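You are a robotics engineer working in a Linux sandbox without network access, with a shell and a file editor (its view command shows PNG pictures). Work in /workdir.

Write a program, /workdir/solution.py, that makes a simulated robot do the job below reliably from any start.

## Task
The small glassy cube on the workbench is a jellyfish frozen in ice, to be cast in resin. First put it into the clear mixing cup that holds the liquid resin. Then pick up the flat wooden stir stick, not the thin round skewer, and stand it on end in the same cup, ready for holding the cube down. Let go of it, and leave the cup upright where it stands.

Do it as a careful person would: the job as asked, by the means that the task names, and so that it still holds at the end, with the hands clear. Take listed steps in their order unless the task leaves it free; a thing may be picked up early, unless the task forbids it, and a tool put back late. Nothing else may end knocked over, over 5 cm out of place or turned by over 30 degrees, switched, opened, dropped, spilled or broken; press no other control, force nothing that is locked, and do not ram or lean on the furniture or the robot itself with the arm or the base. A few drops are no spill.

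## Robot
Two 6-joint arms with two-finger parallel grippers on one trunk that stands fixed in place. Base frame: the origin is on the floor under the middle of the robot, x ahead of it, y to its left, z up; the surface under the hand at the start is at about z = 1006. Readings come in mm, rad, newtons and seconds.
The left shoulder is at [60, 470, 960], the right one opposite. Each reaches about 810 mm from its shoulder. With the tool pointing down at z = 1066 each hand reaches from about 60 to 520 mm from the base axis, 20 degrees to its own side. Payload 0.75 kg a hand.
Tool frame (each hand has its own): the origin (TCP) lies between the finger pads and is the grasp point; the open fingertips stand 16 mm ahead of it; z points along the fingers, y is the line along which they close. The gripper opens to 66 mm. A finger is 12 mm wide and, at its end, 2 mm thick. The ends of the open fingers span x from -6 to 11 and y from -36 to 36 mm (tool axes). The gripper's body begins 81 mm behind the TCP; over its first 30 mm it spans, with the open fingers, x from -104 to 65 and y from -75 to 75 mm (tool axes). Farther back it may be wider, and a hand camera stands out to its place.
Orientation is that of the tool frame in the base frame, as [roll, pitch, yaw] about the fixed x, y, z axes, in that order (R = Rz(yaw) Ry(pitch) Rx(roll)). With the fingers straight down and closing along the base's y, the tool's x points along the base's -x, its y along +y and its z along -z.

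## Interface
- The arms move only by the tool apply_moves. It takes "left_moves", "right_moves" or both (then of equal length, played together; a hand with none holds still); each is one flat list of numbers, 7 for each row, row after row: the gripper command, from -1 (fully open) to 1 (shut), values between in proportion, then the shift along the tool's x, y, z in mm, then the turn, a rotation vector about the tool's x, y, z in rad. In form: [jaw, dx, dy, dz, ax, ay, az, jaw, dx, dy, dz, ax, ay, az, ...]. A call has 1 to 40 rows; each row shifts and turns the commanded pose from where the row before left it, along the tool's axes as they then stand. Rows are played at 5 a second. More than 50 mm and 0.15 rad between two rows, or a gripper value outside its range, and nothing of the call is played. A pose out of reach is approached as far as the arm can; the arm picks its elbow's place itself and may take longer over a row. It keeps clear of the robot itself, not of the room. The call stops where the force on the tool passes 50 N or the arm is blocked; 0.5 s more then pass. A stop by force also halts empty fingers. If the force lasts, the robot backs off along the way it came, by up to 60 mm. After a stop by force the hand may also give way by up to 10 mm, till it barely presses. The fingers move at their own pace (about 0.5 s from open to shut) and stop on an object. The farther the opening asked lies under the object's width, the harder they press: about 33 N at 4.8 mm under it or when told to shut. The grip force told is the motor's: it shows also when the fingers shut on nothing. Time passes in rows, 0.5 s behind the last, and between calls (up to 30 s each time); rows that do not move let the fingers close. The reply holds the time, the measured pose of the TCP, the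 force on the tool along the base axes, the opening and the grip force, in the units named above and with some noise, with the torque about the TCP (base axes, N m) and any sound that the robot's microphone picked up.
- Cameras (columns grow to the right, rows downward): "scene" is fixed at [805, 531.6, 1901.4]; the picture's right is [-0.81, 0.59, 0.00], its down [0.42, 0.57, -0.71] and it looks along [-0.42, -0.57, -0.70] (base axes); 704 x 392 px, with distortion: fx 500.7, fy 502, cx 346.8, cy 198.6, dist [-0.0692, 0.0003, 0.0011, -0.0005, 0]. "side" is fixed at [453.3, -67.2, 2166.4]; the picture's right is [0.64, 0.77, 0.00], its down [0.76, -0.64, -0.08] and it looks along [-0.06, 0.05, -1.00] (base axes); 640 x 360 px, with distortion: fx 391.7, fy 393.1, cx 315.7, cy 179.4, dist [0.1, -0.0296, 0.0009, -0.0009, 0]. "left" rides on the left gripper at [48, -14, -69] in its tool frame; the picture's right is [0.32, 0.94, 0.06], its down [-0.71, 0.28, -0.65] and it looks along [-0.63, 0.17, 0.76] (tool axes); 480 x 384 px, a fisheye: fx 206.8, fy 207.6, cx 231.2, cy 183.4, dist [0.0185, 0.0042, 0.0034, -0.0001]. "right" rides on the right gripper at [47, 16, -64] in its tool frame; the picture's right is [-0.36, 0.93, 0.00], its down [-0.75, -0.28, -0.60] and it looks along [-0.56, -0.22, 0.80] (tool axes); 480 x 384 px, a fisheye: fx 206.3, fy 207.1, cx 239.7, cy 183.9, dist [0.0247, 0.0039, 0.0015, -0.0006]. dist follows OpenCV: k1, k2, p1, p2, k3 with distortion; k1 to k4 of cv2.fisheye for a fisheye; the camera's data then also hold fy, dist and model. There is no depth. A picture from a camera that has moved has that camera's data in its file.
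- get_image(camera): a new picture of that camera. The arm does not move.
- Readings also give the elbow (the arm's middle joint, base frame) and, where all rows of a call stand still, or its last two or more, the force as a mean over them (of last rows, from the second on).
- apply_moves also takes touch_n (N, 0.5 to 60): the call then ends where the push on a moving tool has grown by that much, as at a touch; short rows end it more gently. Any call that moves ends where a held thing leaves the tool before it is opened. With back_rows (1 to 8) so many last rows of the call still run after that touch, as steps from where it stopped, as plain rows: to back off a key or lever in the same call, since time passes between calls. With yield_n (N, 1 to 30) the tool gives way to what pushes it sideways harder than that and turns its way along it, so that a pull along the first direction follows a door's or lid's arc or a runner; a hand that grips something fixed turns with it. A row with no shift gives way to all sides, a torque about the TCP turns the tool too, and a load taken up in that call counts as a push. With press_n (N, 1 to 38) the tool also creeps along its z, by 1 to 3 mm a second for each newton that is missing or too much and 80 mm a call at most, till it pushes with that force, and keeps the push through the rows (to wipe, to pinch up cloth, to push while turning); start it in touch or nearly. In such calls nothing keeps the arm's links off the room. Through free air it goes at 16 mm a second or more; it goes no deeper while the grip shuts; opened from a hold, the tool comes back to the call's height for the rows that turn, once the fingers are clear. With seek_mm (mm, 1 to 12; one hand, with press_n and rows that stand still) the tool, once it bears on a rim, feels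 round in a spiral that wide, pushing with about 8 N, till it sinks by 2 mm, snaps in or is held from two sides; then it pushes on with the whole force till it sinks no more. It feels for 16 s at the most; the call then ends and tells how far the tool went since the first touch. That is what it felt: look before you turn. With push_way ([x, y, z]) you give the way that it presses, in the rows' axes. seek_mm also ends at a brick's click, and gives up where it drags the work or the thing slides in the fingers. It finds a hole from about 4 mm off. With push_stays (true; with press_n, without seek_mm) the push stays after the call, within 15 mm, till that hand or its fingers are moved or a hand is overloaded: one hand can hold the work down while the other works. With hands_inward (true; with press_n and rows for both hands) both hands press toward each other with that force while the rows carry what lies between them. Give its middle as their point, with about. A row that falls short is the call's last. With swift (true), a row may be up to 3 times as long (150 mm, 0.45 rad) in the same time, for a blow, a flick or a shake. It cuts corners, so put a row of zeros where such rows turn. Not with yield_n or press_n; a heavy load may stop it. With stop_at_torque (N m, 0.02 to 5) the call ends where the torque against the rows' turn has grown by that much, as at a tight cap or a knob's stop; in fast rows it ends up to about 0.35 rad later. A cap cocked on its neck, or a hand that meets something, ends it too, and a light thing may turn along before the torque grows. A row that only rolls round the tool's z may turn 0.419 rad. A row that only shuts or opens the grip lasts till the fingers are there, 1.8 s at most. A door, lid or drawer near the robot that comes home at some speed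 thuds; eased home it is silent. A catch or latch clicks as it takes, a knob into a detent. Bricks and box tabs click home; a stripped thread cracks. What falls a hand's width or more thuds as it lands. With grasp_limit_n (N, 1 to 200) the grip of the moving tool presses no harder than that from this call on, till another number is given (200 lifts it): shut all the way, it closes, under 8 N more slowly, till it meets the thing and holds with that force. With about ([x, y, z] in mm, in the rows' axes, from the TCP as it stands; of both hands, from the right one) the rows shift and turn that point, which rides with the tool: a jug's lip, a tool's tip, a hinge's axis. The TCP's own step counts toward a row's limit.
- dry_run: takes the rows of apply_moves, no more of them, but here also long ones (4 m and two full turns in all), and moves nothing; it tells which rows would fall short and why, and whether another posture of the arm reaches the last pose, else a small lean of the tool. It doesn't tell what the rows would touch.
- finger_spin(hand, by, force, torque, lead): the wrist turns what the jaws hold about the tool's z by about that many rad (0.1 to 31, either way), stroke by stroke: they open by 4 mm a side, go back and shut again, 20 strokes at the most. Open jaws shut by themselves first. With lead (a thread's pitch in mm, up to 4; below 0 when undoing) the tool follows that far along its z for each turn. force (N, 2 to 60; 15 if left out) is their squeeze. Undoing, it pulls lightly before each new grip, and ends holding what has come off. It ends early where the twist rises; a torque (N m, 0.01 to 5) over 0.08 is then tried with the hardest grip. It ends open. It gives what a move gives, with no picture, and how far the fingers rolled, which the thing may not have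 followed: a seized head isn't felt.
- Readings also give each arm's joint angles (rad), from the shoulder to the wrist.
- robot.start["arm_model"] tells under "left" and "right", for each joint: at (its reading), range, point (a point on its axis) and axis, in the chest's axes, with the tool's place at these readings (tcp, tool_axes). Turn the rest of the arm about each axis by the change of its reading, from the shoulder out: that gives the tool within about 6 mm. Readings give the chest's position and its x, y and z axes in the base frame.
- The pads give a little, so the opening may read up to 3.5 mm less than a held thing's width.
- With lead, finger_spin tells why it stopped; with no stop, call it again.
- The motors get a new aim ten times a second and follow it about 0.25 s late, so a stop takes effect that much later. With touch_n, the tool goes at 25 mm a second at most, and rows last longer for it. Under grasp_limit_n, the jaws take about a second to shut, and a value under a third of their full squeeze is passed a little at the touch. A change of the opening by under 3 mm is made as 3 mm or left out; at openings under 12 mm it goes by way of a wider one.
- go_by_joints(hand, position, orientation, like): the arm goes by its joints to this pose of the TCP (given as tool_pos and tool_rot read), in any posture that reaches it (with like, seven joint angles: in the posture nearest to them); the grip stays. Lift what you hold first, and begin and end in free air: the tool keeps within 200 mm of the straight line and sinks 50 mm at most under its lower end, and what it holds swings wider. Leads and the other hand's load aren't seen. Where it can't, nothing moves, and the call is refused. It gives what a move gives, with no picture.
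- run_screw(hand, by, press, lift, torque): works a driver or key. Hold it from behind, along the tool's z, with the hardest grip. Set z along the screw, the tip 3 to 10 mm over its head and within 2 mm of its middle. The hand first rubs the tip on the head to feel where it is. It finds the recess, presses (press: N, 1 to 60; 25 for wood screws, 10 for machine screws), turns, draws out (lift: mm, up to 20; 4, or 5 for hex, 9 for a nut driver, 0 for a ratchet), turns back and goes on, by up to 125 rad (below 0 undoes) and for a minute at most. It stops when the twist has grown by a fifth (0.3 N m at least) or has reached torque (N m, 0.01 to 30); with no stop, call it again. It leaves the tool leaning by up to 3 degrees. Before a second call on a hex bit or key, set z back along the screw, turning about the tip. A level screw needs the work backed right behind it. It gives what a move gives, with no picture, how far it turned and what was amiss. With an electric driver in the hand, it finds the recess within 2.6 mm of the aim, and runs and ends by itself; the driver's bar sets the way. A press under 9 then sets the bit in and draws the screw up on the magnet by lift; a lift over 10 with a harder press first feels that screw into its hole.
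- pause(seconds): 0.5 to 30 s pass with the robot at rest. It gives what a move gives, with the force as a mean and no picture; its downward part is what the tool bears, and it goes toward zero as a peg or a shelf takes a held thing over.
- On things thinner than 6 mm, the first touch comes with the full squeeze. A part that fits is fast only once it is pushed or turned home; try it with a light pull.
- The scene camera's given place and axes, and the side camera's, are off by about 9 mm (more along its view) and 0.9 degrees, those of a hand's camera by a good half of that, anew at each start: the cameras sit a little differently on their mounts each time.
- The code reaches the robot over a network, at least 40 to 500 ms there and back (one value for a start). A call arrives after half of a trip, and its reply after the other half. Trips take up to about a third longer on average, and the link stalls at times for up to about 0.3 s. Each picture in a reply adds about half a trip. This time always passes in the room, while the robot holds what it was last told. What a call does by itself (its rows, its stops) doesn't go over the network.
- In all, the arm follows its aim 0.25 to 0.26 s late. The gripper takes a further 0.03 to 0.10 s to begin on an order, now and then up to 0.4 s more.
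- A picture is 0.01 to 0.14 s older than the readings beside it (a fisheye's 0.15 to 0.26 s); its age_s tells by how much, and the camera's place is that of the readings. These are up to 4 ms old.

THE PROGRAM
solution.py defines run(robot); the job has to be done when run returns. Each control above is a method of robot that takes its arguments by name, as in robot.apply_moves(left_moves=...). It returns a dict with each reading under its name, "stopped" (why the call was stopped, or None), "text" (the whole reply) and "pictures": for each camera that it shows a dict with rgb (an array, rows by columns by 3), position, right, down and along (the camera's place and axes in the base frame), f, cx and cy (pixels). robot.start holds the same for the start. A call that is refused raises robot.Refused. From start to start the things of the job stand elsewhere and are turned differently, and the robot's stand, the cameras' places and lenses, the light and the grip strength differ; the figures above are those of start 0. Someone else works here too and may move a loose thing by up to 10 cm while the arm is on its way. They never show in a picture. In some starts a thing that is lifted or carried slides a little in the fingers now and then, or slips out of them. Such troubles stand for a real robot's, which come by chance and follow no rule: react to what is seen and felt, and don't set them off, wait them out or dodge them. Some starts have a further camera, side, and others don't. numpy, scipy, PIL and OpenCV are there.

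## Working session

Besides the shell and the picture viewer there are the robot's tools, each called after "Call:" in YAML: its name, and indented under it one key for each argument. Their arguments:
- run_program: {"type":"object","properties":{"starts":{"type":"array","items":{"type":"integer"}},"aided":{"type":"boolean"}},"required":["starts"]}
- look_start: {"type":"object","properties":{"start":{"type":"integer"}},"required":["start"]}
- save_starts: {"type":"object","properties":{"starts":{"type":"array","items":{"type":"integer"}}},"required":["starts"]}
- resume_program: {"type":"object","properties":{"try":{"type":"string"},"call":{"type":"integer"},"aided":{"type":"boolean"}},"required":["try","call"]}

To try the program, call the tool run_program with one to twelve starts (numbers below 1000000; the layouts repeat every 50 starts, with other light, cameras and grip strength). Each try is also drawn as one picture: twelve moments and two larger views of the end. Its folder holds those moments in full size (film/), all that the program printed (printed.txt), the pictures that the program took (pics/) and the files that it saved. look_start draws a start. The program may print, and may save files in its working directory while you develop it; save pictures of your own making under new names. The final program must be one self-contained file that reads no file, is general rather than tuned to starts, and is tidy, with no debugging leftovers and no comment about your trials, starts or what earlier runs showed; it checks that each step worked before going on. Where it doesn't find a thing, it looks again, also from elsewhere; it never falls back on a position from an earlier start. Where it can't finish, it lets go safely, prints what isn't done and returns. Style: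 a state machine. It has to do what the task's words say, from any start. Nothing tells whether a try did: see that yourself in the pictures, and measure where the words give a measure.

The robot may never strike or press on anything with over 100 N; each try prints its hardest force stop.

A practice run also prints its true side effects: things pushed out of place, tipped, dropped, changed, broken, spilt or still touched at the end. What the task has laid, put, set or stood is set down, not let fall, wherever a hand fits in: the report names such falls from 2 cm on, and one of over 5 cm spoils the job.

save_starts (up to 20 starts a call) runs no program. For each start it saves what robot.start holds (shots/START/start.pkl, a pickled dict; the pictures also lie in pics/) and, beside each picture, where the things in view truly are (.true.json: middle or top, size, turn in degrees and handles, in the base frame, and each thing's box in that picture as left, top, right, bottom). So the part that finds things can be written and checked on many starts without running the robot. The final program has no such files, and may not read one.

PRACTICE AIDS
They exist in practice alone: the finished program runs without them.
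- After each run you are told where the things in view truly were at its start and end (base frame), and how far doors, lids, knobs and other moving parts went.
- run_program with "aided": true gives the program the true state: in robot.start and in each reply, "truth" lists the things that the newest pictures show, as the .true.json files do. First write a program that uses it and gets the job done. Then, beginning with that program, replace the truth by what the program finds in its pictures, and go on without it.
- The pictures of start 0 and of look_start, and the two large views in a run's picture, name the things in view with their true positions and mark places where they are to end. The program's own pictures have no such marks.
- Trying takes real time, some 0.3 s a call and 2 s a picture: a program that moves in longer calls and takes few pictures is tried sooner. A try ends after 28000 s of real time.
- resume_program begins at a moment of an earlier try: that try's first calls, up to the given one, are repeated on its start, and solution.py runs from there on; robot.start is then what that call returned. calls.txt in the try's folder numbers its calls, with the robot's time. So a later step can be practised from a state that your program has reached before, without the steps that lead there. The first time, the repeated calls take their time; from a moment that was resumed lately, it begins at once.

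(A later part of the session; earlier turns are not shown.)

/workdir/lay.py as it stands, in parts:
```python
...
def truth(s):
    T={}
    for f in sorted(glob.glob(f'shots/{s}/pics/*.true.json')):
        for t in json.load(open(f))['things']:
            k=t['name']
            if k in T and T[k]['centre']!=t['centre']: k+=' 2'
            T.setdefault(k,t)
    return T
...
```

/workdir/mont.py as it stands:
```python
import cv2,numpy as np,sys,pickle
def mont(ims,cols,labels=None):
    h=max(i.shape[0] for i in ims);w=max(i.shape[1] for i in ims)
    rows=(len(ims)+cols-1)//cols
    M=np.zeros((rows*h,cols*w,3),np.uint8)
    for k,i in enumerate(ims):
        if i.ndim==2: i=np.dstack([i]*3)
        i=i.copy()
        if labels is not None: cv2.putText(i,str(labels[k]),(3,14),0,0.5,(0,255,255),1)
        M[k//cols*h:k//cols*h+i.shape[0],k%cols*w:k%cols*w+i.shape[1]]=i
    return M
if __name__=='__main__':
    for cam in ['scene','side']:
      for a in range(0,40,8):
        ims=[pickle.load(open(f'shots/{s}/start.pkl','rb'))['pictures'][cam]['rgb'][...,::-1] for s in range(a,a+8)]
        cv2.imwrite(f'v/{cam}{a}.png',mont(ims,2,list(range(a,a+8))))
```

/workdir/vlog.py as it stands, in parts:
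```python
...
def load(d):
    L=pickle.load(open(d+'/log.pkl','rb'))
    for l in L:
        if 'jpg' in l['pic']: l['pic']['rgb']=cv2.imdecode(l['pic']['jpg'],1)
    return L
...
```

```bash
cd /workdir && cat src/t_truth.py src/t_collect.py && cat vlog.py geo.py lay.py
```

```text
TAPER={'cup':.8,'tin':1.}
NAMES={'cube':'jellyfish ice cube','cup':'mixing cup','stick':'stir stick','tin':'stick tin'}
class TruthClutter:
    def __init__(s,sc): s.sc=sc
    def distance(s,P):
        d=np.full(len(P),200.)
        for t in s.sc.others.values():
            l=np.abs((P-t['centre'])@t['R'])-t['half']
            if t['name']=='tongs': l[:,1]+=14
            d=np.minimum(d,np.linalg.norm(np.maximum(l,0),axis=1))
        return d
    def bare(s,P): return P[:,0].min()>s.sc.xmin
class TruthScene:
    def __init__(s,things):
        s.T={};s.others={};s.clutter=TruthClutter(s);s.place={'cube':'bench','stick':'bench'};s.take(things)
        s.bench=s.T['mixing cup']['foot_top_z'][0];s.xmin=min(s.pose(n)[0,3] for n in NAMES if s.found(n))-50
    def take(s,things):
        for t in things or []:
            if t['name'] in NAMES.values(): s.T[t['name']]=t
            elif 'size' in t: s.others[t['name'],round(t['centre'][0]/30),round(t['centre'][1]/30)]=dict(t,R=turn(np.radians(t['yaw'])*UP),half=np.array(t['size'])/2)
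    def found(s,n): return NAMES[n] in s.T
    def size(s,n):
        z=np.array(s.T[NAMES[n]]['size'])
        if n=='cup': z[:2]=z[:2].mean()
        return z
    def pose(s,n):
        t=s.T[NAMES[n]];return frame(t['centre'],turn(np.radians(t['yaw'])*UP))
import pickle,os,time
LOG=[]
class Rec:
    def __init__(s,robot): s.r=robot;s.start=robot.start;s.Refused=robot.Refused;s.last=robot.start;s.truth=robot.start.get('truth')
    def __getattr__(s,n):
        def f(**k):
            r=getattr(s.r,n)(**k);s.truth=r.get('truth')
            if 't' in r: s.last=r
            if n=='get_image':
                c=k['camera'];p=dict(r['pictures'][c]);p['jpg']=cv2.imencode('.jpg',p.pop('rgb'),[cv2.IMWRITE_JPEG_QUALITY,98,cv2.IMWRITE_JPEG_SAMPLING_FACTOR,cv2.IMWRITE_JPEG_SAMPLING_FACTOR_444])[1]
                LOG.append(dict(cam=c,tag=s.tag,pic=p,truth=s.truth,read={k:v for k,v in s.last.items() if k not in('pictures','truth','text','arm_model')}))
            extra=[l for l in r['text'].split('\n') if not l.startswith(('left_','right_','t:','chest','taken')) and 'joints allow' not in l]
            if extra: print('  >',extra)
            return r
        return f
class Collect:
    def __init__(s,robot):
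        s.robot=Rec(robot);s.arms={n:Arm(s.robot,n) for n in('left','right')};s.scene=TruthScene(robot.start['truth']);s.P=Planner(s.scene,s.arms)
        s.rng=np.random.default_rng()
    def look(s,tag,*cams):
        s.robot.tag=tag;r=s.robot.pause(seconds=.5)
        for a in s.arms.values(): a.take(r)
        for c in cams:
            if c=='fixed': c=s.rng.choice(['scene','side'])
            if c in s.robot.start['pictures']: s.scene.take(s.robot.get_image(camera=str(c))['truth'])
    def pts(s,arm,name=None):
        p=arm.hand_points(66)
        return p if name is None else np.vstack([p,s.P.thing_points(name,s.held)])
    def go(s,arm,pose,name=None): arm.play(s.P.route(arm,pose,s.pts(arm,name)))
    def park(s,arm):
        t=s.scene.pose('cup')[:3,3]+s.rng.normal(0,40,3)+[-40,arm.side*60,0];s.go(arm,s.P.lookout(arm,t))
    def views(s,arm,name,n):
        t=s.scene.pose(name)[:3,3]
        for i in range(200):
            if n==0: break
            ax=tool_axes(heading_of(t-arm.shoulder)+s.rng.normal(0,.5),s.rng.uniform(0,1))@turn(s.rng.normal(0,.5)*UP)
            pose=frame(t+s.rng.normal(0,25,3)-ax@(arm.camera+s.rng.uniform(220,420)*unit(np.array([-.2,0,1]))),ax)
            if arm.joints_for(pose) is None or transform(pose,s.pts(arm))[:,2].min()<s.P.ceiling()+(90 if s.scene.place['stick']=='cup' else 25): continue
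            try: s.go(arm,pose)
            except StepFailed: continue
            s.look('view',arm.name);n-=1
    def measure(s,arm,name):
        c=transform(np.linalg.inv(arm.pose),s.scene.pose(name)[:3,3])
        if name=='stick':
            d=unit(c-[5,0,15]);y=unit(np.cross(d,np.cross([0,1,0],d)));s.held=frame(c,np.array([d,y,np.cross(d,y)]).T);print('   stick pitch',np.degrees(np.arcsin(d[2])).round(1),'yaw',np.degrees(d[1]).round(1),'len',np.linalg.norm(c-[5,0,15]).round(),arm.opening)
        else: s.held[:3,3]=c;print('   cube',c.round(1),arm.opening)
        if arm.opening<10: raise StepFailed('lost')
    def do(s,name):
        sc,P=s.scene,s.P
        arm,g=P.choose_grasp(name);s.arm=arm;s.views(arm,name,2)
        for i in range(3):
            arm.jaw=1-2*g.opening/66;s.go(arm,P.raised(arm,g.pose,s.pts(arm),P.ceiling()+15));s.look('high',arm.name,'fixed')
            g0=g;a,g=P.choose_grasp(name)
            if a is not arm: raise StepFailed('other arm')
            if np.abs(g.pose-g0.pose).max()>20: print('moved');continue
            up=np.array([0,0,42 if name=='cube' else 30])
            arm.line(P.within_reach(arm,shifted(g.pose,up+[0,0,45]+s.rng.normal(0,4,3)),margin=0));s.look('mid',arm.name)
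            arm.line(shifted(g.pose,up));arm.settle(shifted(g.pose,up),1.5,8);s.look('low',arm.name)
            g0=g;a,g=P.choose_grasp(name)
            if np.abs(g.pose-g0.pose).max()<5: break
            print('moved');arm.line(P.raised(arm,arm.pose,s.pts(arm),P.ceiling()+15))
        print(name,arm.name,'tilt',np.degrees(np.arccos(-g.pose[2,2])).round())
        if name=='cube': arm.close_in(g.pose)
        else: arm.close_in(shifted(g.pose,-12*UP),7)
        s.look('at',arm.name);print('  at',(arm.pose-g.pose)[:3,3].round(1),s.robot.last[arm.name+'_wrist_force'])
        arm.grip(0);s.held=np.linalg.inv(g.pose)@sc.pose(name)
        if arm.opening<10: raise StepFailed('missed')
        sc.place[name]=arm.name
        arm.line(shifted(g.pose,50*UP),12);s.look('held',arm.name);s.measure(arm,name)
        arm.line(P.raised(arm,arm.pose,s.pts(arm,name),P.ceiling()+25));s.look('held',arm.name,'fixed');s.measure(arm,name)
        d=P.delivery(arm,name,s.held) or P.delivery(arm,name,s.held,0.1)
        if d is None:
            h=P.relay_pose(arm,name,s.held);print('relay')
            if h is None: raise StepFailed('no relay')
            s.go(arm,P.raised(arm,h,s.pts(arm,name),P.ceiling()+20),name);arm.line(shifted(h,20*UP));arm.close_in(shifted(h,-3*UP),5);arm.grip(66);raise StepFailed('relayed')
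        s.go(arm,P.view_of_cup(arm,d.poses[0],s.pts(arm,name)),name);s.look('cupview',arm.name,'fixed');s.measure(arm,name)
        for i in range(2):
            d=P.delivery(arm,name,s.held,.6) or P.delivery(arm,name,s.held,0) or d
            s.go(arm,d.poses[0],name);arm.settle(d.poses[0],2,8);s.look('entry',arm.name,*['fixed'][:i]);s.measure(arm,name)
        for i,p in enumerate(d.poses[1:]):
            arm.close_in(p,8)
            if i in(0,2,4):
                s.look('in',arm.name,*['fixed'][:i==2]);T=sc.T;print('   in',T[NAMES[name]]['tilt'],T[NAMES[name]]['foot_top_z'][0]-sc.bench,(sc.pose('cube')-sc.pose('cup'))[:3,3],T[NAMES['cube']]['tilt'])
        arm.grip(arm.opening+8 if name=='cube' else 45);sc.place[name]='cup'
        if name=='cube': arm.line(d.poses[0],10)
        else:
            s.look('open',arm.name);arm.nudge(-45*arm.pose[:3,2]+30*UP,10)
        s.look('out',arm.name)
        arm.line(P.raised(arm,arm.pose,s.pts(arm),P.ceiling()+25));arm.jaw=-1
        if name=='stick': arm.nudge(-80*unit(arm.pose[:3,2]*[1,1,0])+20*UP,25);s.look('out',arm.name);s.park(arm)
        s.views(arm,'cup',2);s.park(arm);s.look('survey','left','right','scene','side')
    def run(s):
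        for a in s.arms.values(): s.park(a)
        s.look('survey','left','right','scene','side')
        cup0=s.scene.pose('cup')
        s.views(s.arms['left'],'cup',1);s.park(s.arms['left'])
        for name in('cube','stick'):
            for i in range(3):
                try: s.arm=None;s.do(name);break
                except StepFailed as e:
                    print('FAILED',name,e);s.scene.place[name]='bench';a=s.arm
                    if a is None: s.views(s.arms['right'],name,3);break
                    a.grip(66);a.line(s.P.raised(a,a.pose,s.pts(a),s.P.ceiling()+25));s.look('fail',a.name);s.park(a);s.look('survey',a.name,'scene','side');print(s.scene.T[NAMES[name]])
                    if np.linalg.norm((s.scene.pose(name)-s.scene.pose('cup'))[:2,3])<40: s.scene.place[name]='cup';break
        T=s.scene.T;st=T['stir stick']
        print('END stick lean',np.degrees(np.arccos(min(1,(np.diff(st['foot_top_z'])[0]-2)/st['size'][0]))).round(),'foot',st['foot_top_z'][0]-s.scene.bench,'cube',(s.scene.pose('cube')-s.scene.pose('cup'))[:3,3],'cup moved',(s.scene.pose('cup')-cup0)[:2,3])
def run(robot):
    import sys,traceback
    out=sys.stdout;sys.stdout=open('out.txt','w')
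    try: Collect(robot).run()
    except Exception: print(traceback.format_exc())
    finally: pickle.dump(LOG,open('log.pkl','wb'));sys.stdout.close();sys.stdout=out
import sys,pickle,cv2
from mont import mont
def load(d):
    L=pickle.load(open(d+'/log.pkl','rb'))
    for l in L:
        if 'jpg' in l['pic']: l['pic']['rgb']=cv2.imdecode(l['pic']['jpg'],1)
    return L
if __name__=='__main__':
    L=load(sys.argv[1])
    cams=sys.argv[2].split(',')
    I=[(i,l) for i,l in enumerate(L) if l['cam'] in cams or cams==['all']]
    if len(sys.argv)>3: I=I[slice(*[int(x) if x else None for x in sys.argv[3].split(':')])]
    f=float(sys.argv[4]) if len(sys.argv)>4 else .75
    cv2.imwrite('v/log.png',mont([cv2.resize(l['pic']['rgb'][...,::-1],None,fx=f*480/l['pic']['rgb'].shape[1],fy=f*480/l['pic']['rgb'].shape[1],interpolation=cv2.INTER_AREA) for i,l in I],int(3.01/f),[f"{i} {l['tag']}" for i,l in I]))
import numpy as np,cv2,json,glob,pickle
from scipy.spatial.transform import Rotation as Rot
from scipy.optimize import least_squares
def rv(v): return Rot.from_rotvec(v).as_matrix()
def Rz(a): return rv([0,0,a])
class Cam:
    def __init__(s,p):
        s.p=np.array(p['position'],float);R=np.array([p['right'],p['down'],p['along']],float).T
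        u,_,v=np.linalg.svd(R);s.R=u@v
        s.f=np.array([p['f'],p.get('fy',p['f'])]);s.c=np.array([p['cx'],p['cy']]);s.d=np.array(p.get('dist',np.zeros(5)),float);s.fish=p.get('model')=='fisheye'
        s.h,s.w=p['rgb'].shape[:2]
    def proj(s,X,p=None,R=None):
        p=s.p if p is None else p;R=s.R if R is None else R
        Y=(np.asarray(X,float)-p)@R;d=s.d
        if s.fish:
            r=np.hypot(Y[...,0],Y[...,1])+1e-9;t=np.arctan2(r,Y[...,2]);t2=np.minimum(t,1.5)**2
            xy=Y[...,:2]*(t*(1+t2*(d[0]+t2*(d[1]+t2*(d[2]+t2*d[3]))))/r)[...,None]
        else:
            xy=Y[...,:2]/np.maximum(Y[...,2:],1);x,y=xy[...,0],xy[...,1];r2=np.minimum(x*x+y*y,1.5);k=1+r2*(d[0]+r2*(d[1]+r2*d[4]))
            xy=np.stack([x*k+2*d[2]*x*y+d[3]*(r2+2*x*x),y*k+d[2]*(r2+2*y*y)+2*d[3]*x*y],-1)
        return xy*s.f+s.c
def boxpts(t):
    a=np.array(t['size'])/2;n=t['name'];c=np.array(t['centre'])
    P=np.array([[i,j,k] for i in(-1,1) for j in(-1,1) for k in(-1,1)])*a
    an=np.linspace(0,2*np.pi,48,endpoint=False);ring=lambda r,z:np.c_[r*np.cos(an),r*np.sin(an),z+0*an]
    if n=='stick tin': P=np.r_[ring(a[0],-a[2]),ring(a[0],a[2])]
    if 'mixing cup' in n: r=a[:2].mean();P=np.r_[ring(r*TAPER,-a[2]),ring(r,a[2])]
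    return P@Rz(np.radians(t['yaw'])).T+c
TAPER=.8
def pbox(cam,t,p=None,R=None):
    u=cam.proj(boxpts(t),p,R);return np.r_[u.min(0),u.max(0)]
import json,glob,pickle,os,numpy as np
def truth(s):
    T={}
    for f in sorted(glob.glob(f'shots/{s}/pics/*.true.json')):
        for t in json.load(open(f))['things']:
            k=t['name']
            if k in T and T[k]['centre']!=t['centre']: k+=' 2'
            T.setdefault(k,t)
    return T
if __name__=='__main__':
  names={}
  for s in range(40):
    T=truth(s)
    for k,t in T.items(): names.setdefault(k,[]).append(np.round(np.array(t.get('size',[0,0,0]))*209/T['stir stick']['size'][0]))
    o=f"{s:2d} z{T['mixing cup']['foot_top_z'][0]-960:5.0f} "
    for n in ['jellyfish ice cube','mixing cup','stir stick']:
        c=np.array(T[n]['centre'][:2]); o+=f" {n[-5:]} L{np.linalg.norm(c-[60,470]):4.0f} R{np.linalg.norm(c-[60,-470]):4.0f} "
    st=T['stir stick'];a=np.radians(st['yaw']);u=np.array([np.cos(a),np.sin(a)]);v=np.array([-u[1],u[0]])
    for n in ['stick tin','mixing cup']:
      if n in T:
        d=np.array(T[n]['centre'][:2])-st['centre'][:2]; o+=f" {n[-3:]} along {d@u:4.0f} gap {abs(d@v)-T[n]['size'][0]/2-st['size'][1]/2:4.0f}"
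    o+=' cube-cup %d'%np.linalg.norm(np.array(T['mixing cup']['centre'][:2])-T['jellyfish ice cube']['centre'][:2])
    print(o)
  for k,v in names.items(): print(k,len(v),np.min(v,0),np.max(v,0))
```

```bash
cd /workdir && ls runs runs/009* runs/009*/film shots/0 shots/0/pics && cat runs/009*/out.txt && cat runs/008*/out.txt; cat plantest.py; cat summ.py; cat mont.py; df -h /workdir | tail -1
```

```text
runs:
003_start0
004_start11
004_start27
005_start27
006_start27
007_start20
008_start10
008_start21
009_start58
009_start63

runs/009_start58:
calls.txt
film
film.png
log.pkl
out.txt
pics
printed.txt
solution.py

runs/009_start58/film:
00_0s.png
01_15s.png
02_28s.png
03_39s.png
04_58s.png
05_75s.png
06_87s.png
07_107s.png
08_117s.png
09_131s.png
10_156s.png
11_169s.png

runs/009_start63:
calls.txt
film
film.png
log.pkl
out.txt
pics
printed.txt
solution.py

runs/009_start63/film:
00_0s.png
01_15s.png
02_35s.png
03_47s.png
04_59s.png
05_75s.png
06_96s.png
07_110s.png
08_137s.png
09_153s.png
10_175s.png
11_188s.png

shots/0:
pics
start.pkl

shots/0/pics:
000_left.json
000_left.png
000_left.true.json
000_right.json
000_right.png
000_right.true.json
000_scene.json
000_scene.png
000_scene.true.json
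000_side.json
000_side.png
000_side.true.json
cube left tilt 25.0
  at [ 0.8 -0.9 -0.6] [1.7, -2.0, 6.9]
   cube [ 8.   2.4 15.9] 46.8
   cube [ 9.   2.6 15.3] 46.8
   cube [ 8.5  4.8 18.5] 46.8
   cube [ 9.4  5.1 17.8] 46.8
   cube [ 9.3  5.7 18.2] 46.8
   in 16 126.0 [-2.  2. 87.] 16
stick right tilt 30.0
  at [ 2.4  0.2 -2.2] [0.6, -6.1, 22.5]
   stick pitch 26.9 yaw -4.5 len 79.0 21.6
   stick pitch 25.0 yaw -1.9 len 82.0 21.6
   stick pitch 30.7 yaw -5.7 len 79.0 21.6
   stick pitch 30.5 yaw -3.7 len 77.0 21.6
   stick pitch 30.8 yaw -4.1 len 76.0 21.6
   in 98 126.0 [ 7. -7.  9.] 6
   in 98 80.0 [ 7. -7.  9.] 6
   in 98 5.0 [ 7. -4. 10.] 7
END stick lean 23.0 foot 7.0 cube [12.  7. 11.] cup moved [0. 0.]
cube left tilt 21.0
  at [ 0.8 -0.   1. ] [3.0, -1.7, 6.7]
   cube [ 7.5 -1.1 17. ] 47.2
   cube [ 6.9  1.7 17.3] 47.2
   cube [ 5.1 -9.1 15. ] 47.2
   cube [ 5.2 -9.2 15.4] 47.2
   cube [ 5.5 -8.9 15. ] 47.2
   in 21 103.0 [-1.  3. 65.] 21
stick right tilt 30.0
  at [ 1.4 -0.3  4.6] [-0.2, -5.4, 25.4]
   stick pitch 32.8 yaw 0.5 len 80.0 21.8
   stick pitch 32.3 yaw -1.1 len 82.0 21.8
   stick pitch 38.0 yaw -2.1 len 82.0 21.8
   stick pitch 46.5 yaw -1.6 len 84.0 21.8
   stick pitch 39.9 yaw -2.9 len 87.0 21.8
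   in 103 135.0 [ 3. -4.  7.] 177
   in 99 70.0 [ 3. -4.  7.] 177
   in 92 -1.0 [ 4. -3.  8.] 173
END stick lean 89.0 foot 0.0 cube [ 4. -3.  7.] cup moved [1. 1.]
import pickle,time,sys
exec(''.join(open(f'src/{n}.py').read() for n in ['a_base','b_arm','d_plan','t_truth']))
from lay import truth
class R: pass
np.set_printoptions(precision=2,suppress=True,linewidth=200)
for s in range(40):
    r=R();r.start=pickle.load(open(f'shots/{s}/start.pkl','rb'))
    arms={n:Arm(r,n) for n in('left','right')};sc=TruthScene(truth(s).values());P=Planner(sc,arms);o=f'{s:2d} ';t0=time.time()
    for n in('cube','stick'):
        try: a,g=P.choose_grasp(n)
        except StepFailed as e: o+=str(e);continue
        held=np.linalg.inv(g.pose)@sc.pose(n);d=P.delivery(a,n,held)
        o+=f'| {n} {a.name[0]} cost {g.cost:3.0f} tilt {np.degrees(np.arccos(-g.pose[2,2])):3.0f} q6 {a.joints_for(g.pose,0)[5]:5.2f} '
        if d is None:
            h=P.relay_pose(a,n,held);o+=f'RELAY {None if h is None else h[:2,3].round()}'
        elif n=='cube': o+=f'drop {(d.poses[1]@held)[2,3]-sc.bench-.63*sc.size("cup")[2]:3.0f} tilts {[round(np.degrees(np.arccos(-p[2,2]))) for p in d.poses]}'
        else: o+=f'leans {[round(np.degrees(np.arccos(abs((p@held)[2,0])))) for p in d.poses]} {a.joints_for(d.poses[-1],0)[3:]}'
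        sc.place[n]='cup'
    print(o,'%.1fs'%(time.time()-t0))
import json,glob,pickle,os,numpy as np
for s in sorted(int(x) for x in os.listdir('shots')):
    T={}
    for f in glob.glob(f'shots/{s}/pics/*.true.json'):
        cam=f.split('_')[-1].split('.')[0]
        for t in json.load(open(f))['things']:
            d=T.setdefault(t['name'],dict(t,cams=''))
            if 'box' in t: d['cams']+={'scene':'S','side':'D','left':'l','right':'r'}[cam]
    st=pickle.load(open(f'shots/{s}/start.pkl','rb'))
    print(s, list(st['pictures']), st['pictures']['scene']['position'], st['pictures']['scene']['rgb'].shape,st['pictures']['scene']['f'], st['left_tool_pos'], st['right_tool_pos'],st['chest position'])
    for n in ['jellyfish ice cube','mixing cup','stir stick','stick tin']:
        if n in T:
            t=T[n];print('    ',n,t['centre'],t['size'],t['yaw'],t['tilt'],t['foot_top_z'],t['cams'])
        else: print('    ',n,'MISSING')
import cv2,numpy as np,sys,pickle
def mont(ims,cols,labels=None):
    h=max(i.shape[0] for i in ims);w=max(i.shape[1] for i in ims)
    rows=(len(ims)+cols-1)//cols
    M=np.zeros((rows*h,cols*w,3),np.uint8)
    for k,i in enumerate(ims):
        if i.ndim==2: i=np.dstack([i]*3)
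        i=i.copy()
        if labels is not None: cv2.putText(i,str(labels[k]),(3,14),0,0.5,(0,255,255),1)
        M[k//cols*h:k//cols*h+i.shape[0],k%cols*w:k%cols*w+i.shape[1]]=i
    return M
if __name__=='__main__':
    for cam in ['scene','side']:
      for a in range(0,40,8):
        ims=[pickle.load(open(f'shots/{s}/start.pkl','rb'))['pictures'][cam]['rgb'][...,::-1] for s in range(a,a+8)]
        cv2.imwrite(f'v/{cam}{a}.png',mont(ims,2,list(range(a,a+8))))
/dev/vda        252G  1.7G   80G   3% /cat: 'runs/008*/out.txt': No such file or directory
```

View /workdir/start0/pics/000_scene.png

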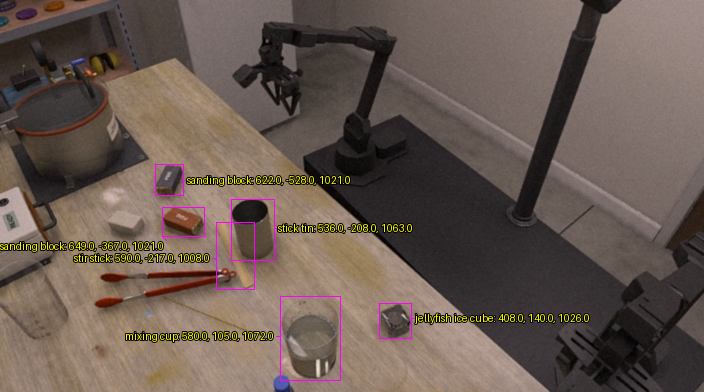

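```bash
cd /workdir && python3 vlog.py runs/009_start58 right 3:19 0.75 && python3 -c "
import vlog
L=vlog.load('runs/009_start58')
print([(i,l['cam'][0:2],l['tag']) for i,l in enumerate(L)])
print(L[30]['truth'])
print(L[30]['read'])
"
```

```text
[(0, 'le', 'survey'), (1, 'ri', 'survey'), (2, 'sc', 'survey'), (3, 'si', 'survey'), (4, 'le', 'view'), (5, 'le', 'view'), (6, 'le', 'view'), (7, 'le', 'high'), (8, 'sc', 'high'), (9, 'le', 'mid'), (10, 'le', 'low'), (11, 'le', 'at'), (12, 'le', 'held'), (13, 'le', 'held'), (14, 'si', 'held'), (15, 'le', 'cupview'), (16, 'si', 'cupview'), (17, 'le', 'entry'), (18, 'le', 'entry'), (19, 'si', 'entry'), (20, 'le', 'in'), (21, 'le', 'out'), (22, 'le', 'view'), (23, 'le', 'view'), (24, 'le', 'survey'), (25, 'ri', 'survey'), (26, 'sc', 'survey'), (27, 'si', 'survey'), (28, 'ri', 'view'), (29, 'ri', 'view'), (30, 'ri', 'high'), (31, 'si', 'high'), (32, 'ri', 'mid'), (33, 'ri', 'low'), (34, 'ri', 'at'), (35, 'ri', 'held'), (36, 'ri', 'held'), (37, 'sc', 'held'), (38, 'ri', 'cupview'), (39, 'sc', 'cupview'), (40, 'ri', 'entry'), (41, 'ri', 'entry'), (42, 'si', 'entry'), (43, 'ri', 'in'), (44, 'ri', 'in'), (45, 'si', 'in'), (46, 'ri', 'in'), (47, 'ri', 'open'), (48, 'ri', 'out'), (49, 'ri', 'out'), (50, 'ri', 'view'), (51, 'ri', 'view'), (52, 'le', 'survey'), (53, 'ri', 'survey'), (54, 'sc', 'survey'), (55, 'si', 'survey')]
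[{'name': 'jellyfish ice cube', 'centre': [589.0, 17.0, 935.0], 'size': [48.0, 48.0, 39.0], 'yaw': 138.0, 'tilt': 6, 'foot_top_z': [912.0, 958.0]}, {'name': 'mixing cup', 'centre': [582.0, 24.0, 926.0], 'size': [100.0, 98.0, 131.0], 'yaw': -124.0, 'tilt': 0, 'foot_top_z': [861.0, 992.0]}, {'name': 'stir stick', 'centre': [481.0, -211.0, 863.0], 'size': [207.0, 23.0, 4.0], 'yaw': -97.0, 'tilt': 0, 'foot_top_z': [861.0, 864.0]}, {'name': 'stick tin', 'centre': [425.0, -191.0, 918.0], 'size': [79.0, 79.0, 114.0], 'yaw': -55.0, 'tilt': 0, 'foot_top_z': [861.0, 975.0]}, {'name': 'sanding block', 'centre': [496.0, -423.0, 873.0], 'size': [89.0, 44.0, 25.0], 'yaw': -97.0, 'tilt': 0, 'foot_top_z': [861.0, 886.0]}, {'name': 'tongs', 'centre': [629.0, -290.0, 877.0], 'size': [284.0, 48.0, 32.0], 'yaw': -14.0, 'tilt': 0, 'foot_top_z': [861.0, 893.0], 'handles': [[593.0, -297.0, 877.0]]}, {'name': 'sanding block', 'centre': [570.0, -478.0, 873.0], 'size': [89.0, 44.0, 25.0], 'yaw': -89.0, 'tilt': 0, 'foot_top_z': [861.0, 886.0]}, {'name': 'bamboo skewer', 'centre': [612.0, -115.0, 862.0], 'size': [208.0, 3.0, 3.0], 'yaw': 20.0, 'tilt': 0, 'foot_top_z': [861.0, 864.0]}, {'name': 'hard felt polishing block', 'centre': [656.0, -473.0, 875.0], 'size': [73.0, 41.0, 29.0], 'yaw': -114.0, 'tilt': 0, 'foot_top_z': [861.0, 890.0]}, {'name': 'kitchen scale tare button', 'centre': [529.0, 470.0, 881.0], 'handles': [[529.0, 470.0, 882.0]], 'moves': 'slides', 'axis': [0.0, 0.0, -1.0], 'now': -0.0, 'shut_open': [0.0, 2.0]}, {'name': 'spare mixing cup', 'centre': [892.0, -274.0, 922.0], 'size': [100.0, 98.0, 122.0], 'yaw': -167.0, 'tilt': 0, 'foot_top_z': [861.0, 982.0]}]
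{'stopped': None, 't': 92.0, 'left_tool_pos': [281.5, 349.0, 1190.2], 'left_tool_rot': [3.138, 0.646, 2.403], 'left_wrist_force': [8.1, -4.3, 7.9], 'left_mean force': [7.81, -5.09, 7.74], 'left_moment': [-0.11, -0.41, 0.2], 'left_gripper_width': 65.7, 'left_finger_force': 0.1, 'left_joint angles': [0.3, -0.663, 0.0, 1.834, 0.26, 1.379, -0.41], 'left_elbow': [-72.0, 511.1, 1233.3], 'right_tool_pos': [472.2, -290.2, 1025.0], 'right_tool_rot': [3.11, 0.522, -1.703], 'right_wrist_force': [19.2, 4.1, 4.3], 'right_mean force': [18.91, 4.08, 4.11], 'right_moment': [-0.18, 0.31, 0.14], 'right_gripper_width': 39.0, 'right_finger_force': 0.1, 'right_joint angles': [0.197, 0.194, 0.0, 1.525, 0.52, 1.309, -1.36], 'right_elbow': [174.0, -446.9, 1243.1], 'chest position': [-0.0, -0.1, 960.0], 'chest axes': [[1.0, 0.0, 0.0], [0.0, 1.0, 0.0], [0.0, 0.0, 1.0]]}
```

View /workdir/v/log.png

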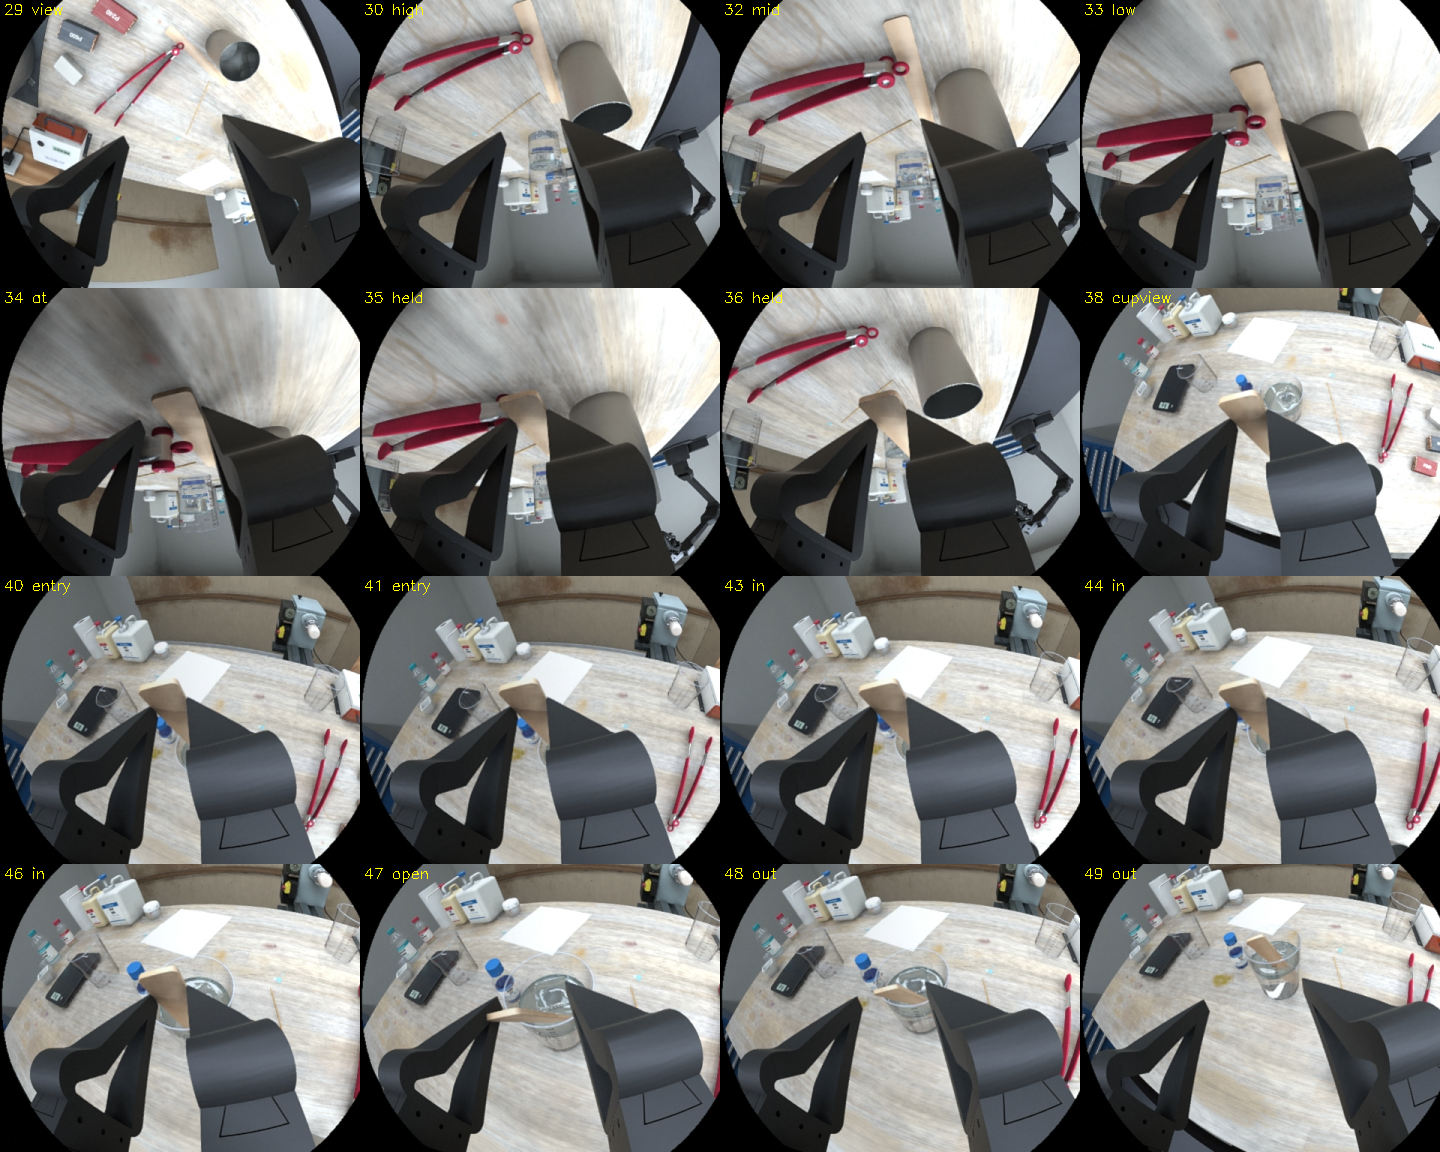

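```bash
cd /workdir && python3 plantest.py | cut -c1-190; python3 - <<'E'
from lay import *
for s in (30,32,34):
    T=truth(s)
    for k in ('stir stick','stick tin','tongs','sanding block','sanding block 2','mixing cup','bamboo skewer'):
        if k in T: print(s,k,T[k]['centre'],T[k]['size'],T[k]['yaw'])
st=pickle.load(open('shots/0/start.pkl','rb'));print(st['arm_model']['right']['range'])
E
```

```text
 0 | cube l cost  46 tilt  25 q6 -0.77 drop  39 tilts [53, 47]| stick r cost  27 tilt  16 q6 -1.17 leans [21, 16, 14, 13, 9, 6] [0.65 0.5  2.5 ] 2.8s
 1 | cube l cost  48 tilt  25 q6 -0.24 drop  42 tilts [57, 51]| stick r cost  22 tilt  11 q6 -1.03 leans [6, 6, 6, 6, 6, 6] [-1.85  0.63 -1.16] 2.5s
 2 | cube l cost  33 tilt  25 q6 -1.18 drop  27 tilts [33, 27]| stick r cost  14 tilt  30 q6 -1.57 leans [6, 6, 6, 6, 6, 6] [-1.23  0.56 -1.71] 1.3s
 3 | cube r cost  44 tilt  53 q6  0.24 drop  26 tilts [30, 19]| stick r cost  26 tilt  11 q6 -1.33 leans [6, 6, 6, 6, 6, 6] [-1.85  0.58 -1.18] 1.5s
 4 | cube l cost  21 tilt  21 q6  0.09 drop  17 tilts [11, 11]| stick r cost  12 tilt  30 q6 -1.13 leans [6, 6, 6, 6, 6, 6] [-1.12  0.61 -1.83] 1.6s
 5 | cube l cost  27 tilt  21 q6  0.12 drop  24 tilts [32, 23]| stick r cost  13 tilt  30 q6  1.13 leans [13, 9, 7, 6, 6, 6] [-0.57  0.51 -2.51] 1.3s
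 6 | cube r cost  43 tilt  16 q6  0.18 drop  36 tilts [52, 43]| stick r cost  14 tilt  30 q6 -1.84 leans [9, 6, 6, 6, 6, 6] [-0.53  0.62 -2.56] 2.6s
 7 | cube l cost  39 tilt  25 q6  0.40 drop  36 tilts [44, 35]| stick r cost  13 tilt  30 q6 -1.57 leans [6, 6, 6, 6, 6, 6] [-0.67  0.5  -2.39] 2.0s
 8 | cube l cost  42 tilt  25 q6  0.64 drop  35 tilts [45, 39]| stick r cost  14 tilt  30 q6 -1.64 leans [6, 6, 6, 6, 6, 6] [-1.1   0.61 -1.86] 2.0s
 9 | cube r cost  41 tilt  21 q6  0.38 drop  36 tilts [45, 39]| stick r cost  15 tilt  30 q6  2.03 leans [6, 6, 6, 6, 6, 6] [-1.02  0.5  -1.98] 1.6s
10 | cube l cost  29 tilt  21 q6 -0.19 drop  27 tilts [32, 23]| stick r cost  13 tilt  30 q6 -1.44 leans [6, 6, 6, 6, 6, 6] [-1.14  0.5  -1.84] 1.2s
11 | cube r cost  22 tilt  21 q6  0.35 drop  18 tilts [7, 7]| stick r cost  16 tilt  25 q6 -1.68 leans [6, 6, 6, 6, 6, 6] [-1.9   0.57 -0.98] 1.6s
12 | cube l cost  44 tilt  25 q6  0.05 drop  39 tilts [50, 47]| stick r cost  14 tilt  30 q6 -1.64 leans [6, 6, 6, 6, 6, 6] [-1.6   0.55 -1.26] 1.3s
13 | cube l cost  42 tilt  21 q6  0.60 drop  36 tilts [45, 39]| stick r cost  16 tilt  30 q6 -1.46 leans [14, 11, 9, 7, 6, 6] [0.3  0.47 2.82] 2.0s
14 | cube l cost  50 tilt  25 q6 -0.89 drop  42 tilts [57, 51]| stick r cost  28 tilt  11 q6 -0.91 leans [18, 13, 11, 9, 6, 6] [-1.43  0.58 -1.67] 1.8s
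15 | cube l cost  26 tilt  21 q6 -0.17 drop  24 tilts [25, 19]| stick r cost  15 tilt  30 q6 -1.90 leans [6, 6, 6, 6, 6, 6] [-1.94  0.54 -0.9 ] 1.6s
16 | cube l cost  44 tilt  25 q6  0.01 drop  39 tilts [56, 47]| stick r cost  15 tilt  30 q6 -1.33 leans [16, 13, 11, 9, 6, 6] [-0.25  0.58 -2.87] 2.9s
17 | cube r cost  64 tilt  53 q6  1.29 drop  39 tilts [50, 47]| stick r cost  16 tilt  30 q6  2.35 leans [6, 6, 6, 6, 6, 6] [-1.22  0.56 -1.72] 2.5s
18 | cube l cost  28 tilt  25 q6 -0.51 drop  24 tilts [26, 23]| stick r cost  14 tilt  30 q6 -1.51 leans [11, 7, 6, 6, 6, 6] [-1.04  0.6  -1.93] 1.4s
19 | cube l cost  40 tilt  25 q6 -0.10 drop  36 tilts [46, 43]| stick r cost  28 tilt  16 q6 -1.10 leans [6, 6, 6, 6, 6, 6] [-1.59  0.58 -1.42] 3.1s
20 | cube r cost  27 tilt  16 q6  0.98 drop  22 tilts [21, 15]| stick r cost  15 tilt  25 q6 -1.57 leans [6, 6, 6, 6, 6, 6] [-1.61  0.62 -1.27] 1.7s
21 | cube l cost  48 tilt  25 q6 -0.29 drop  42 tilts [57, 51]| stick r cost  13 tilt  30 q6 -1.34 leans [13, 7, 6, 6, 6, 6] [-0.8   0.58 -2.24] 2.1s
22 | cube l cost  48 tilt  25 q6  0.68 drop  42 tilts [53, 47]| stick l cost  12 tilt  30 q6 -1.16 leans [6, 6, 6, 6, 6, 6] [-0.95  0.52 -2.07] 2.3s
23 | cube l cost   3 tilt  21 q6 -0.80 RELAY [410.  -0.]| stick r cost  13 tilt  30 q6 -1.54 leans [6, 6, 6, 6, 6, 6] [-0.97  0.52 -2.04] 2.9s
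24 | cube r cost  34 tilt  48 q6 -0.14 drop  21 tilts [9, 3]| stick r cost  30 tilt  16 q6 -1.44 leans [6, 6, 6, 6, 6, 6] [-1.94  0.63 -1.  ] 1.9s
25 | cube r cost  32 tilt  25 q6  1.01 drop  28 tilts [30, 27]| stick r cost  14 tilt  30 q6 -1.79 leans [6, 6, 6, 6, 6, 6] [-1.61  0.55 -1.25] 2.3s
26 | cube l cost  54 tilt  25 q6 -0.81 drop  45 tilts [62, 59]| stick r cost  16 tilt  30 q6  2.44 leans [6, 6, 6, 6, 6, 6] [-1.12  0.62 -1.83] 1.8s
27 | cube l cost  25 tilt  21 q6  0.92 drop  22 tilts [15, 15]| stick r cost  13 tilt  30 q6 -1.54 leans [6, 6, 6, 6, 6, 6] [-1.41  0.55 -1.49] 0.8s
28 | cube l cost  50 tilt  25 q6  0.66 drop  43 tilts [57, 51]| stick r cost  37 tilt  25 q6 -1.20 leans [25, 21, 19, 19, 19, 21] [1.41 0.3  1.72] 1.9s
29 | cube r cost  46 tilt  44 q6  0.09 drop  40 tilts [54, 51]| stick r cost  13 tilt  30 q6  1.49 leans [6, 6, 6, 6, 6, 6] [-1.06  0.62 -1.9 ] 2.5s
30 | cube r cost  45 tilt  25 q6  0.34 drop  39 tilts [56, 47]no hand can grasp the stick 1.4s
31 | cube l cost  45 tilt  16 q6 -0.77 drop  36 tilts [49, 43]| stick r cost  22 tilt  25 q6 -1.24 leans [19, 16, 14, 13, 11, 9] [0.66 0.47 2.46] 1.6s
32 | cube l cost  45 tilt  25 q6  0.41 drop  39 tilts [53, 47]no hand can grasp the stick 1.1s
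33 | cube l cost  23 tilt  21 q6  0.72 drop  18 tilts [19, 11]| stick r cost  13 tilt  30 q6 -1.34 leans [6, 6, 6, 6, 6, 6] [-1.44  0.5  -1.48] 0.6s
34 | cube r cost  44 tilt  25 q6  0.04 drop  39 tilts [56, 47]no hand can grasp the stick 1.9s
35 | cube l cost  49 tilt  25 q6 -0.61 drop  42 tilts [54, 51]| stick r cost  14 tilt  30 q6 -1.72 leans [6, 6, 6, 6, 6, 6] [-1.65  0.57 -1.2 ] 1.3s
36 | cube l cost  50 tilt  25 q6 -0.85 drop  42 tilts [57, 51]| stick r cost  15 tilt  30 q6 -1.43 leans [14, 11, 9, 7, 6, 6] [-0.56  0.52 -2.52] 2.7s
37 | cube r cost  44 tilt  25 q6  0.19 drop  39 tilts [49, 43]| stick r cost  14 tilt  30 q6 -1.66 leans [6, 6, 6, 6, 6, 6] [1.01 0.5  2.  ] 2.9s
38 | cube l cost  52 tilt  25 q6  0.50 drop  45 tilts [65, 59]| stick r cost  13 tilt  30 q6 -1.53 leans [6, 6, 6, 6, 6, 6] [-1.21  0.59 -1.72] 1.6s
39 | cube l cost  33 tilt  25 q6 -0.60 drop  31 tilts [33, 27]| stick r cost  13 tilt  30 q6 -1.54 leans [6, 6, 6, 6, 6, 6] [-1.45  0.53 -1.45] 1.8s
30 stir stick [600.0, -572.0, 1024.0] [209.0, 23.0, 4.0] -93.0
30 stick tin [544.0, -578.0, 1080.0] [79.0, 79.0, 115.0] -55.0
30 mixing cup [687.0, -372.0, 1088.0] [101.0, 99.0, 132.0] -86.0
32 stir stick [653.0, 194.0, 1013.0] [209.0, 23.0, 4.0] -89.0
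32 mixing cup [689.0, 417.0, 1077.0] [101.0, 99.0, 132.0] -142.0
34 stir stick [629.0, -413.0, 988.0] [209.0, 23.0, 4.0] -85.0
34 stick tin [572.0, -406.0, 1044.0] [79.0, 79.0, 115.0] -81.0
34 mixing cup [645.0, -174.0, 1052.0] [101.0, 99.0, 132.0] 21.0
[[-3.05433, 3.05433], [-1.81514, 1.22173], [0.0, 0.0], [0.03491, 3.10669], [-3.05433, 3.05433], [-1.8326, 2.19911], [-3.05433, 3.05433]]
```

```bash
cd /workdir && python3 vlog.py runs/009_start58 left 0:16 0.75
```

```text
(no output)
```

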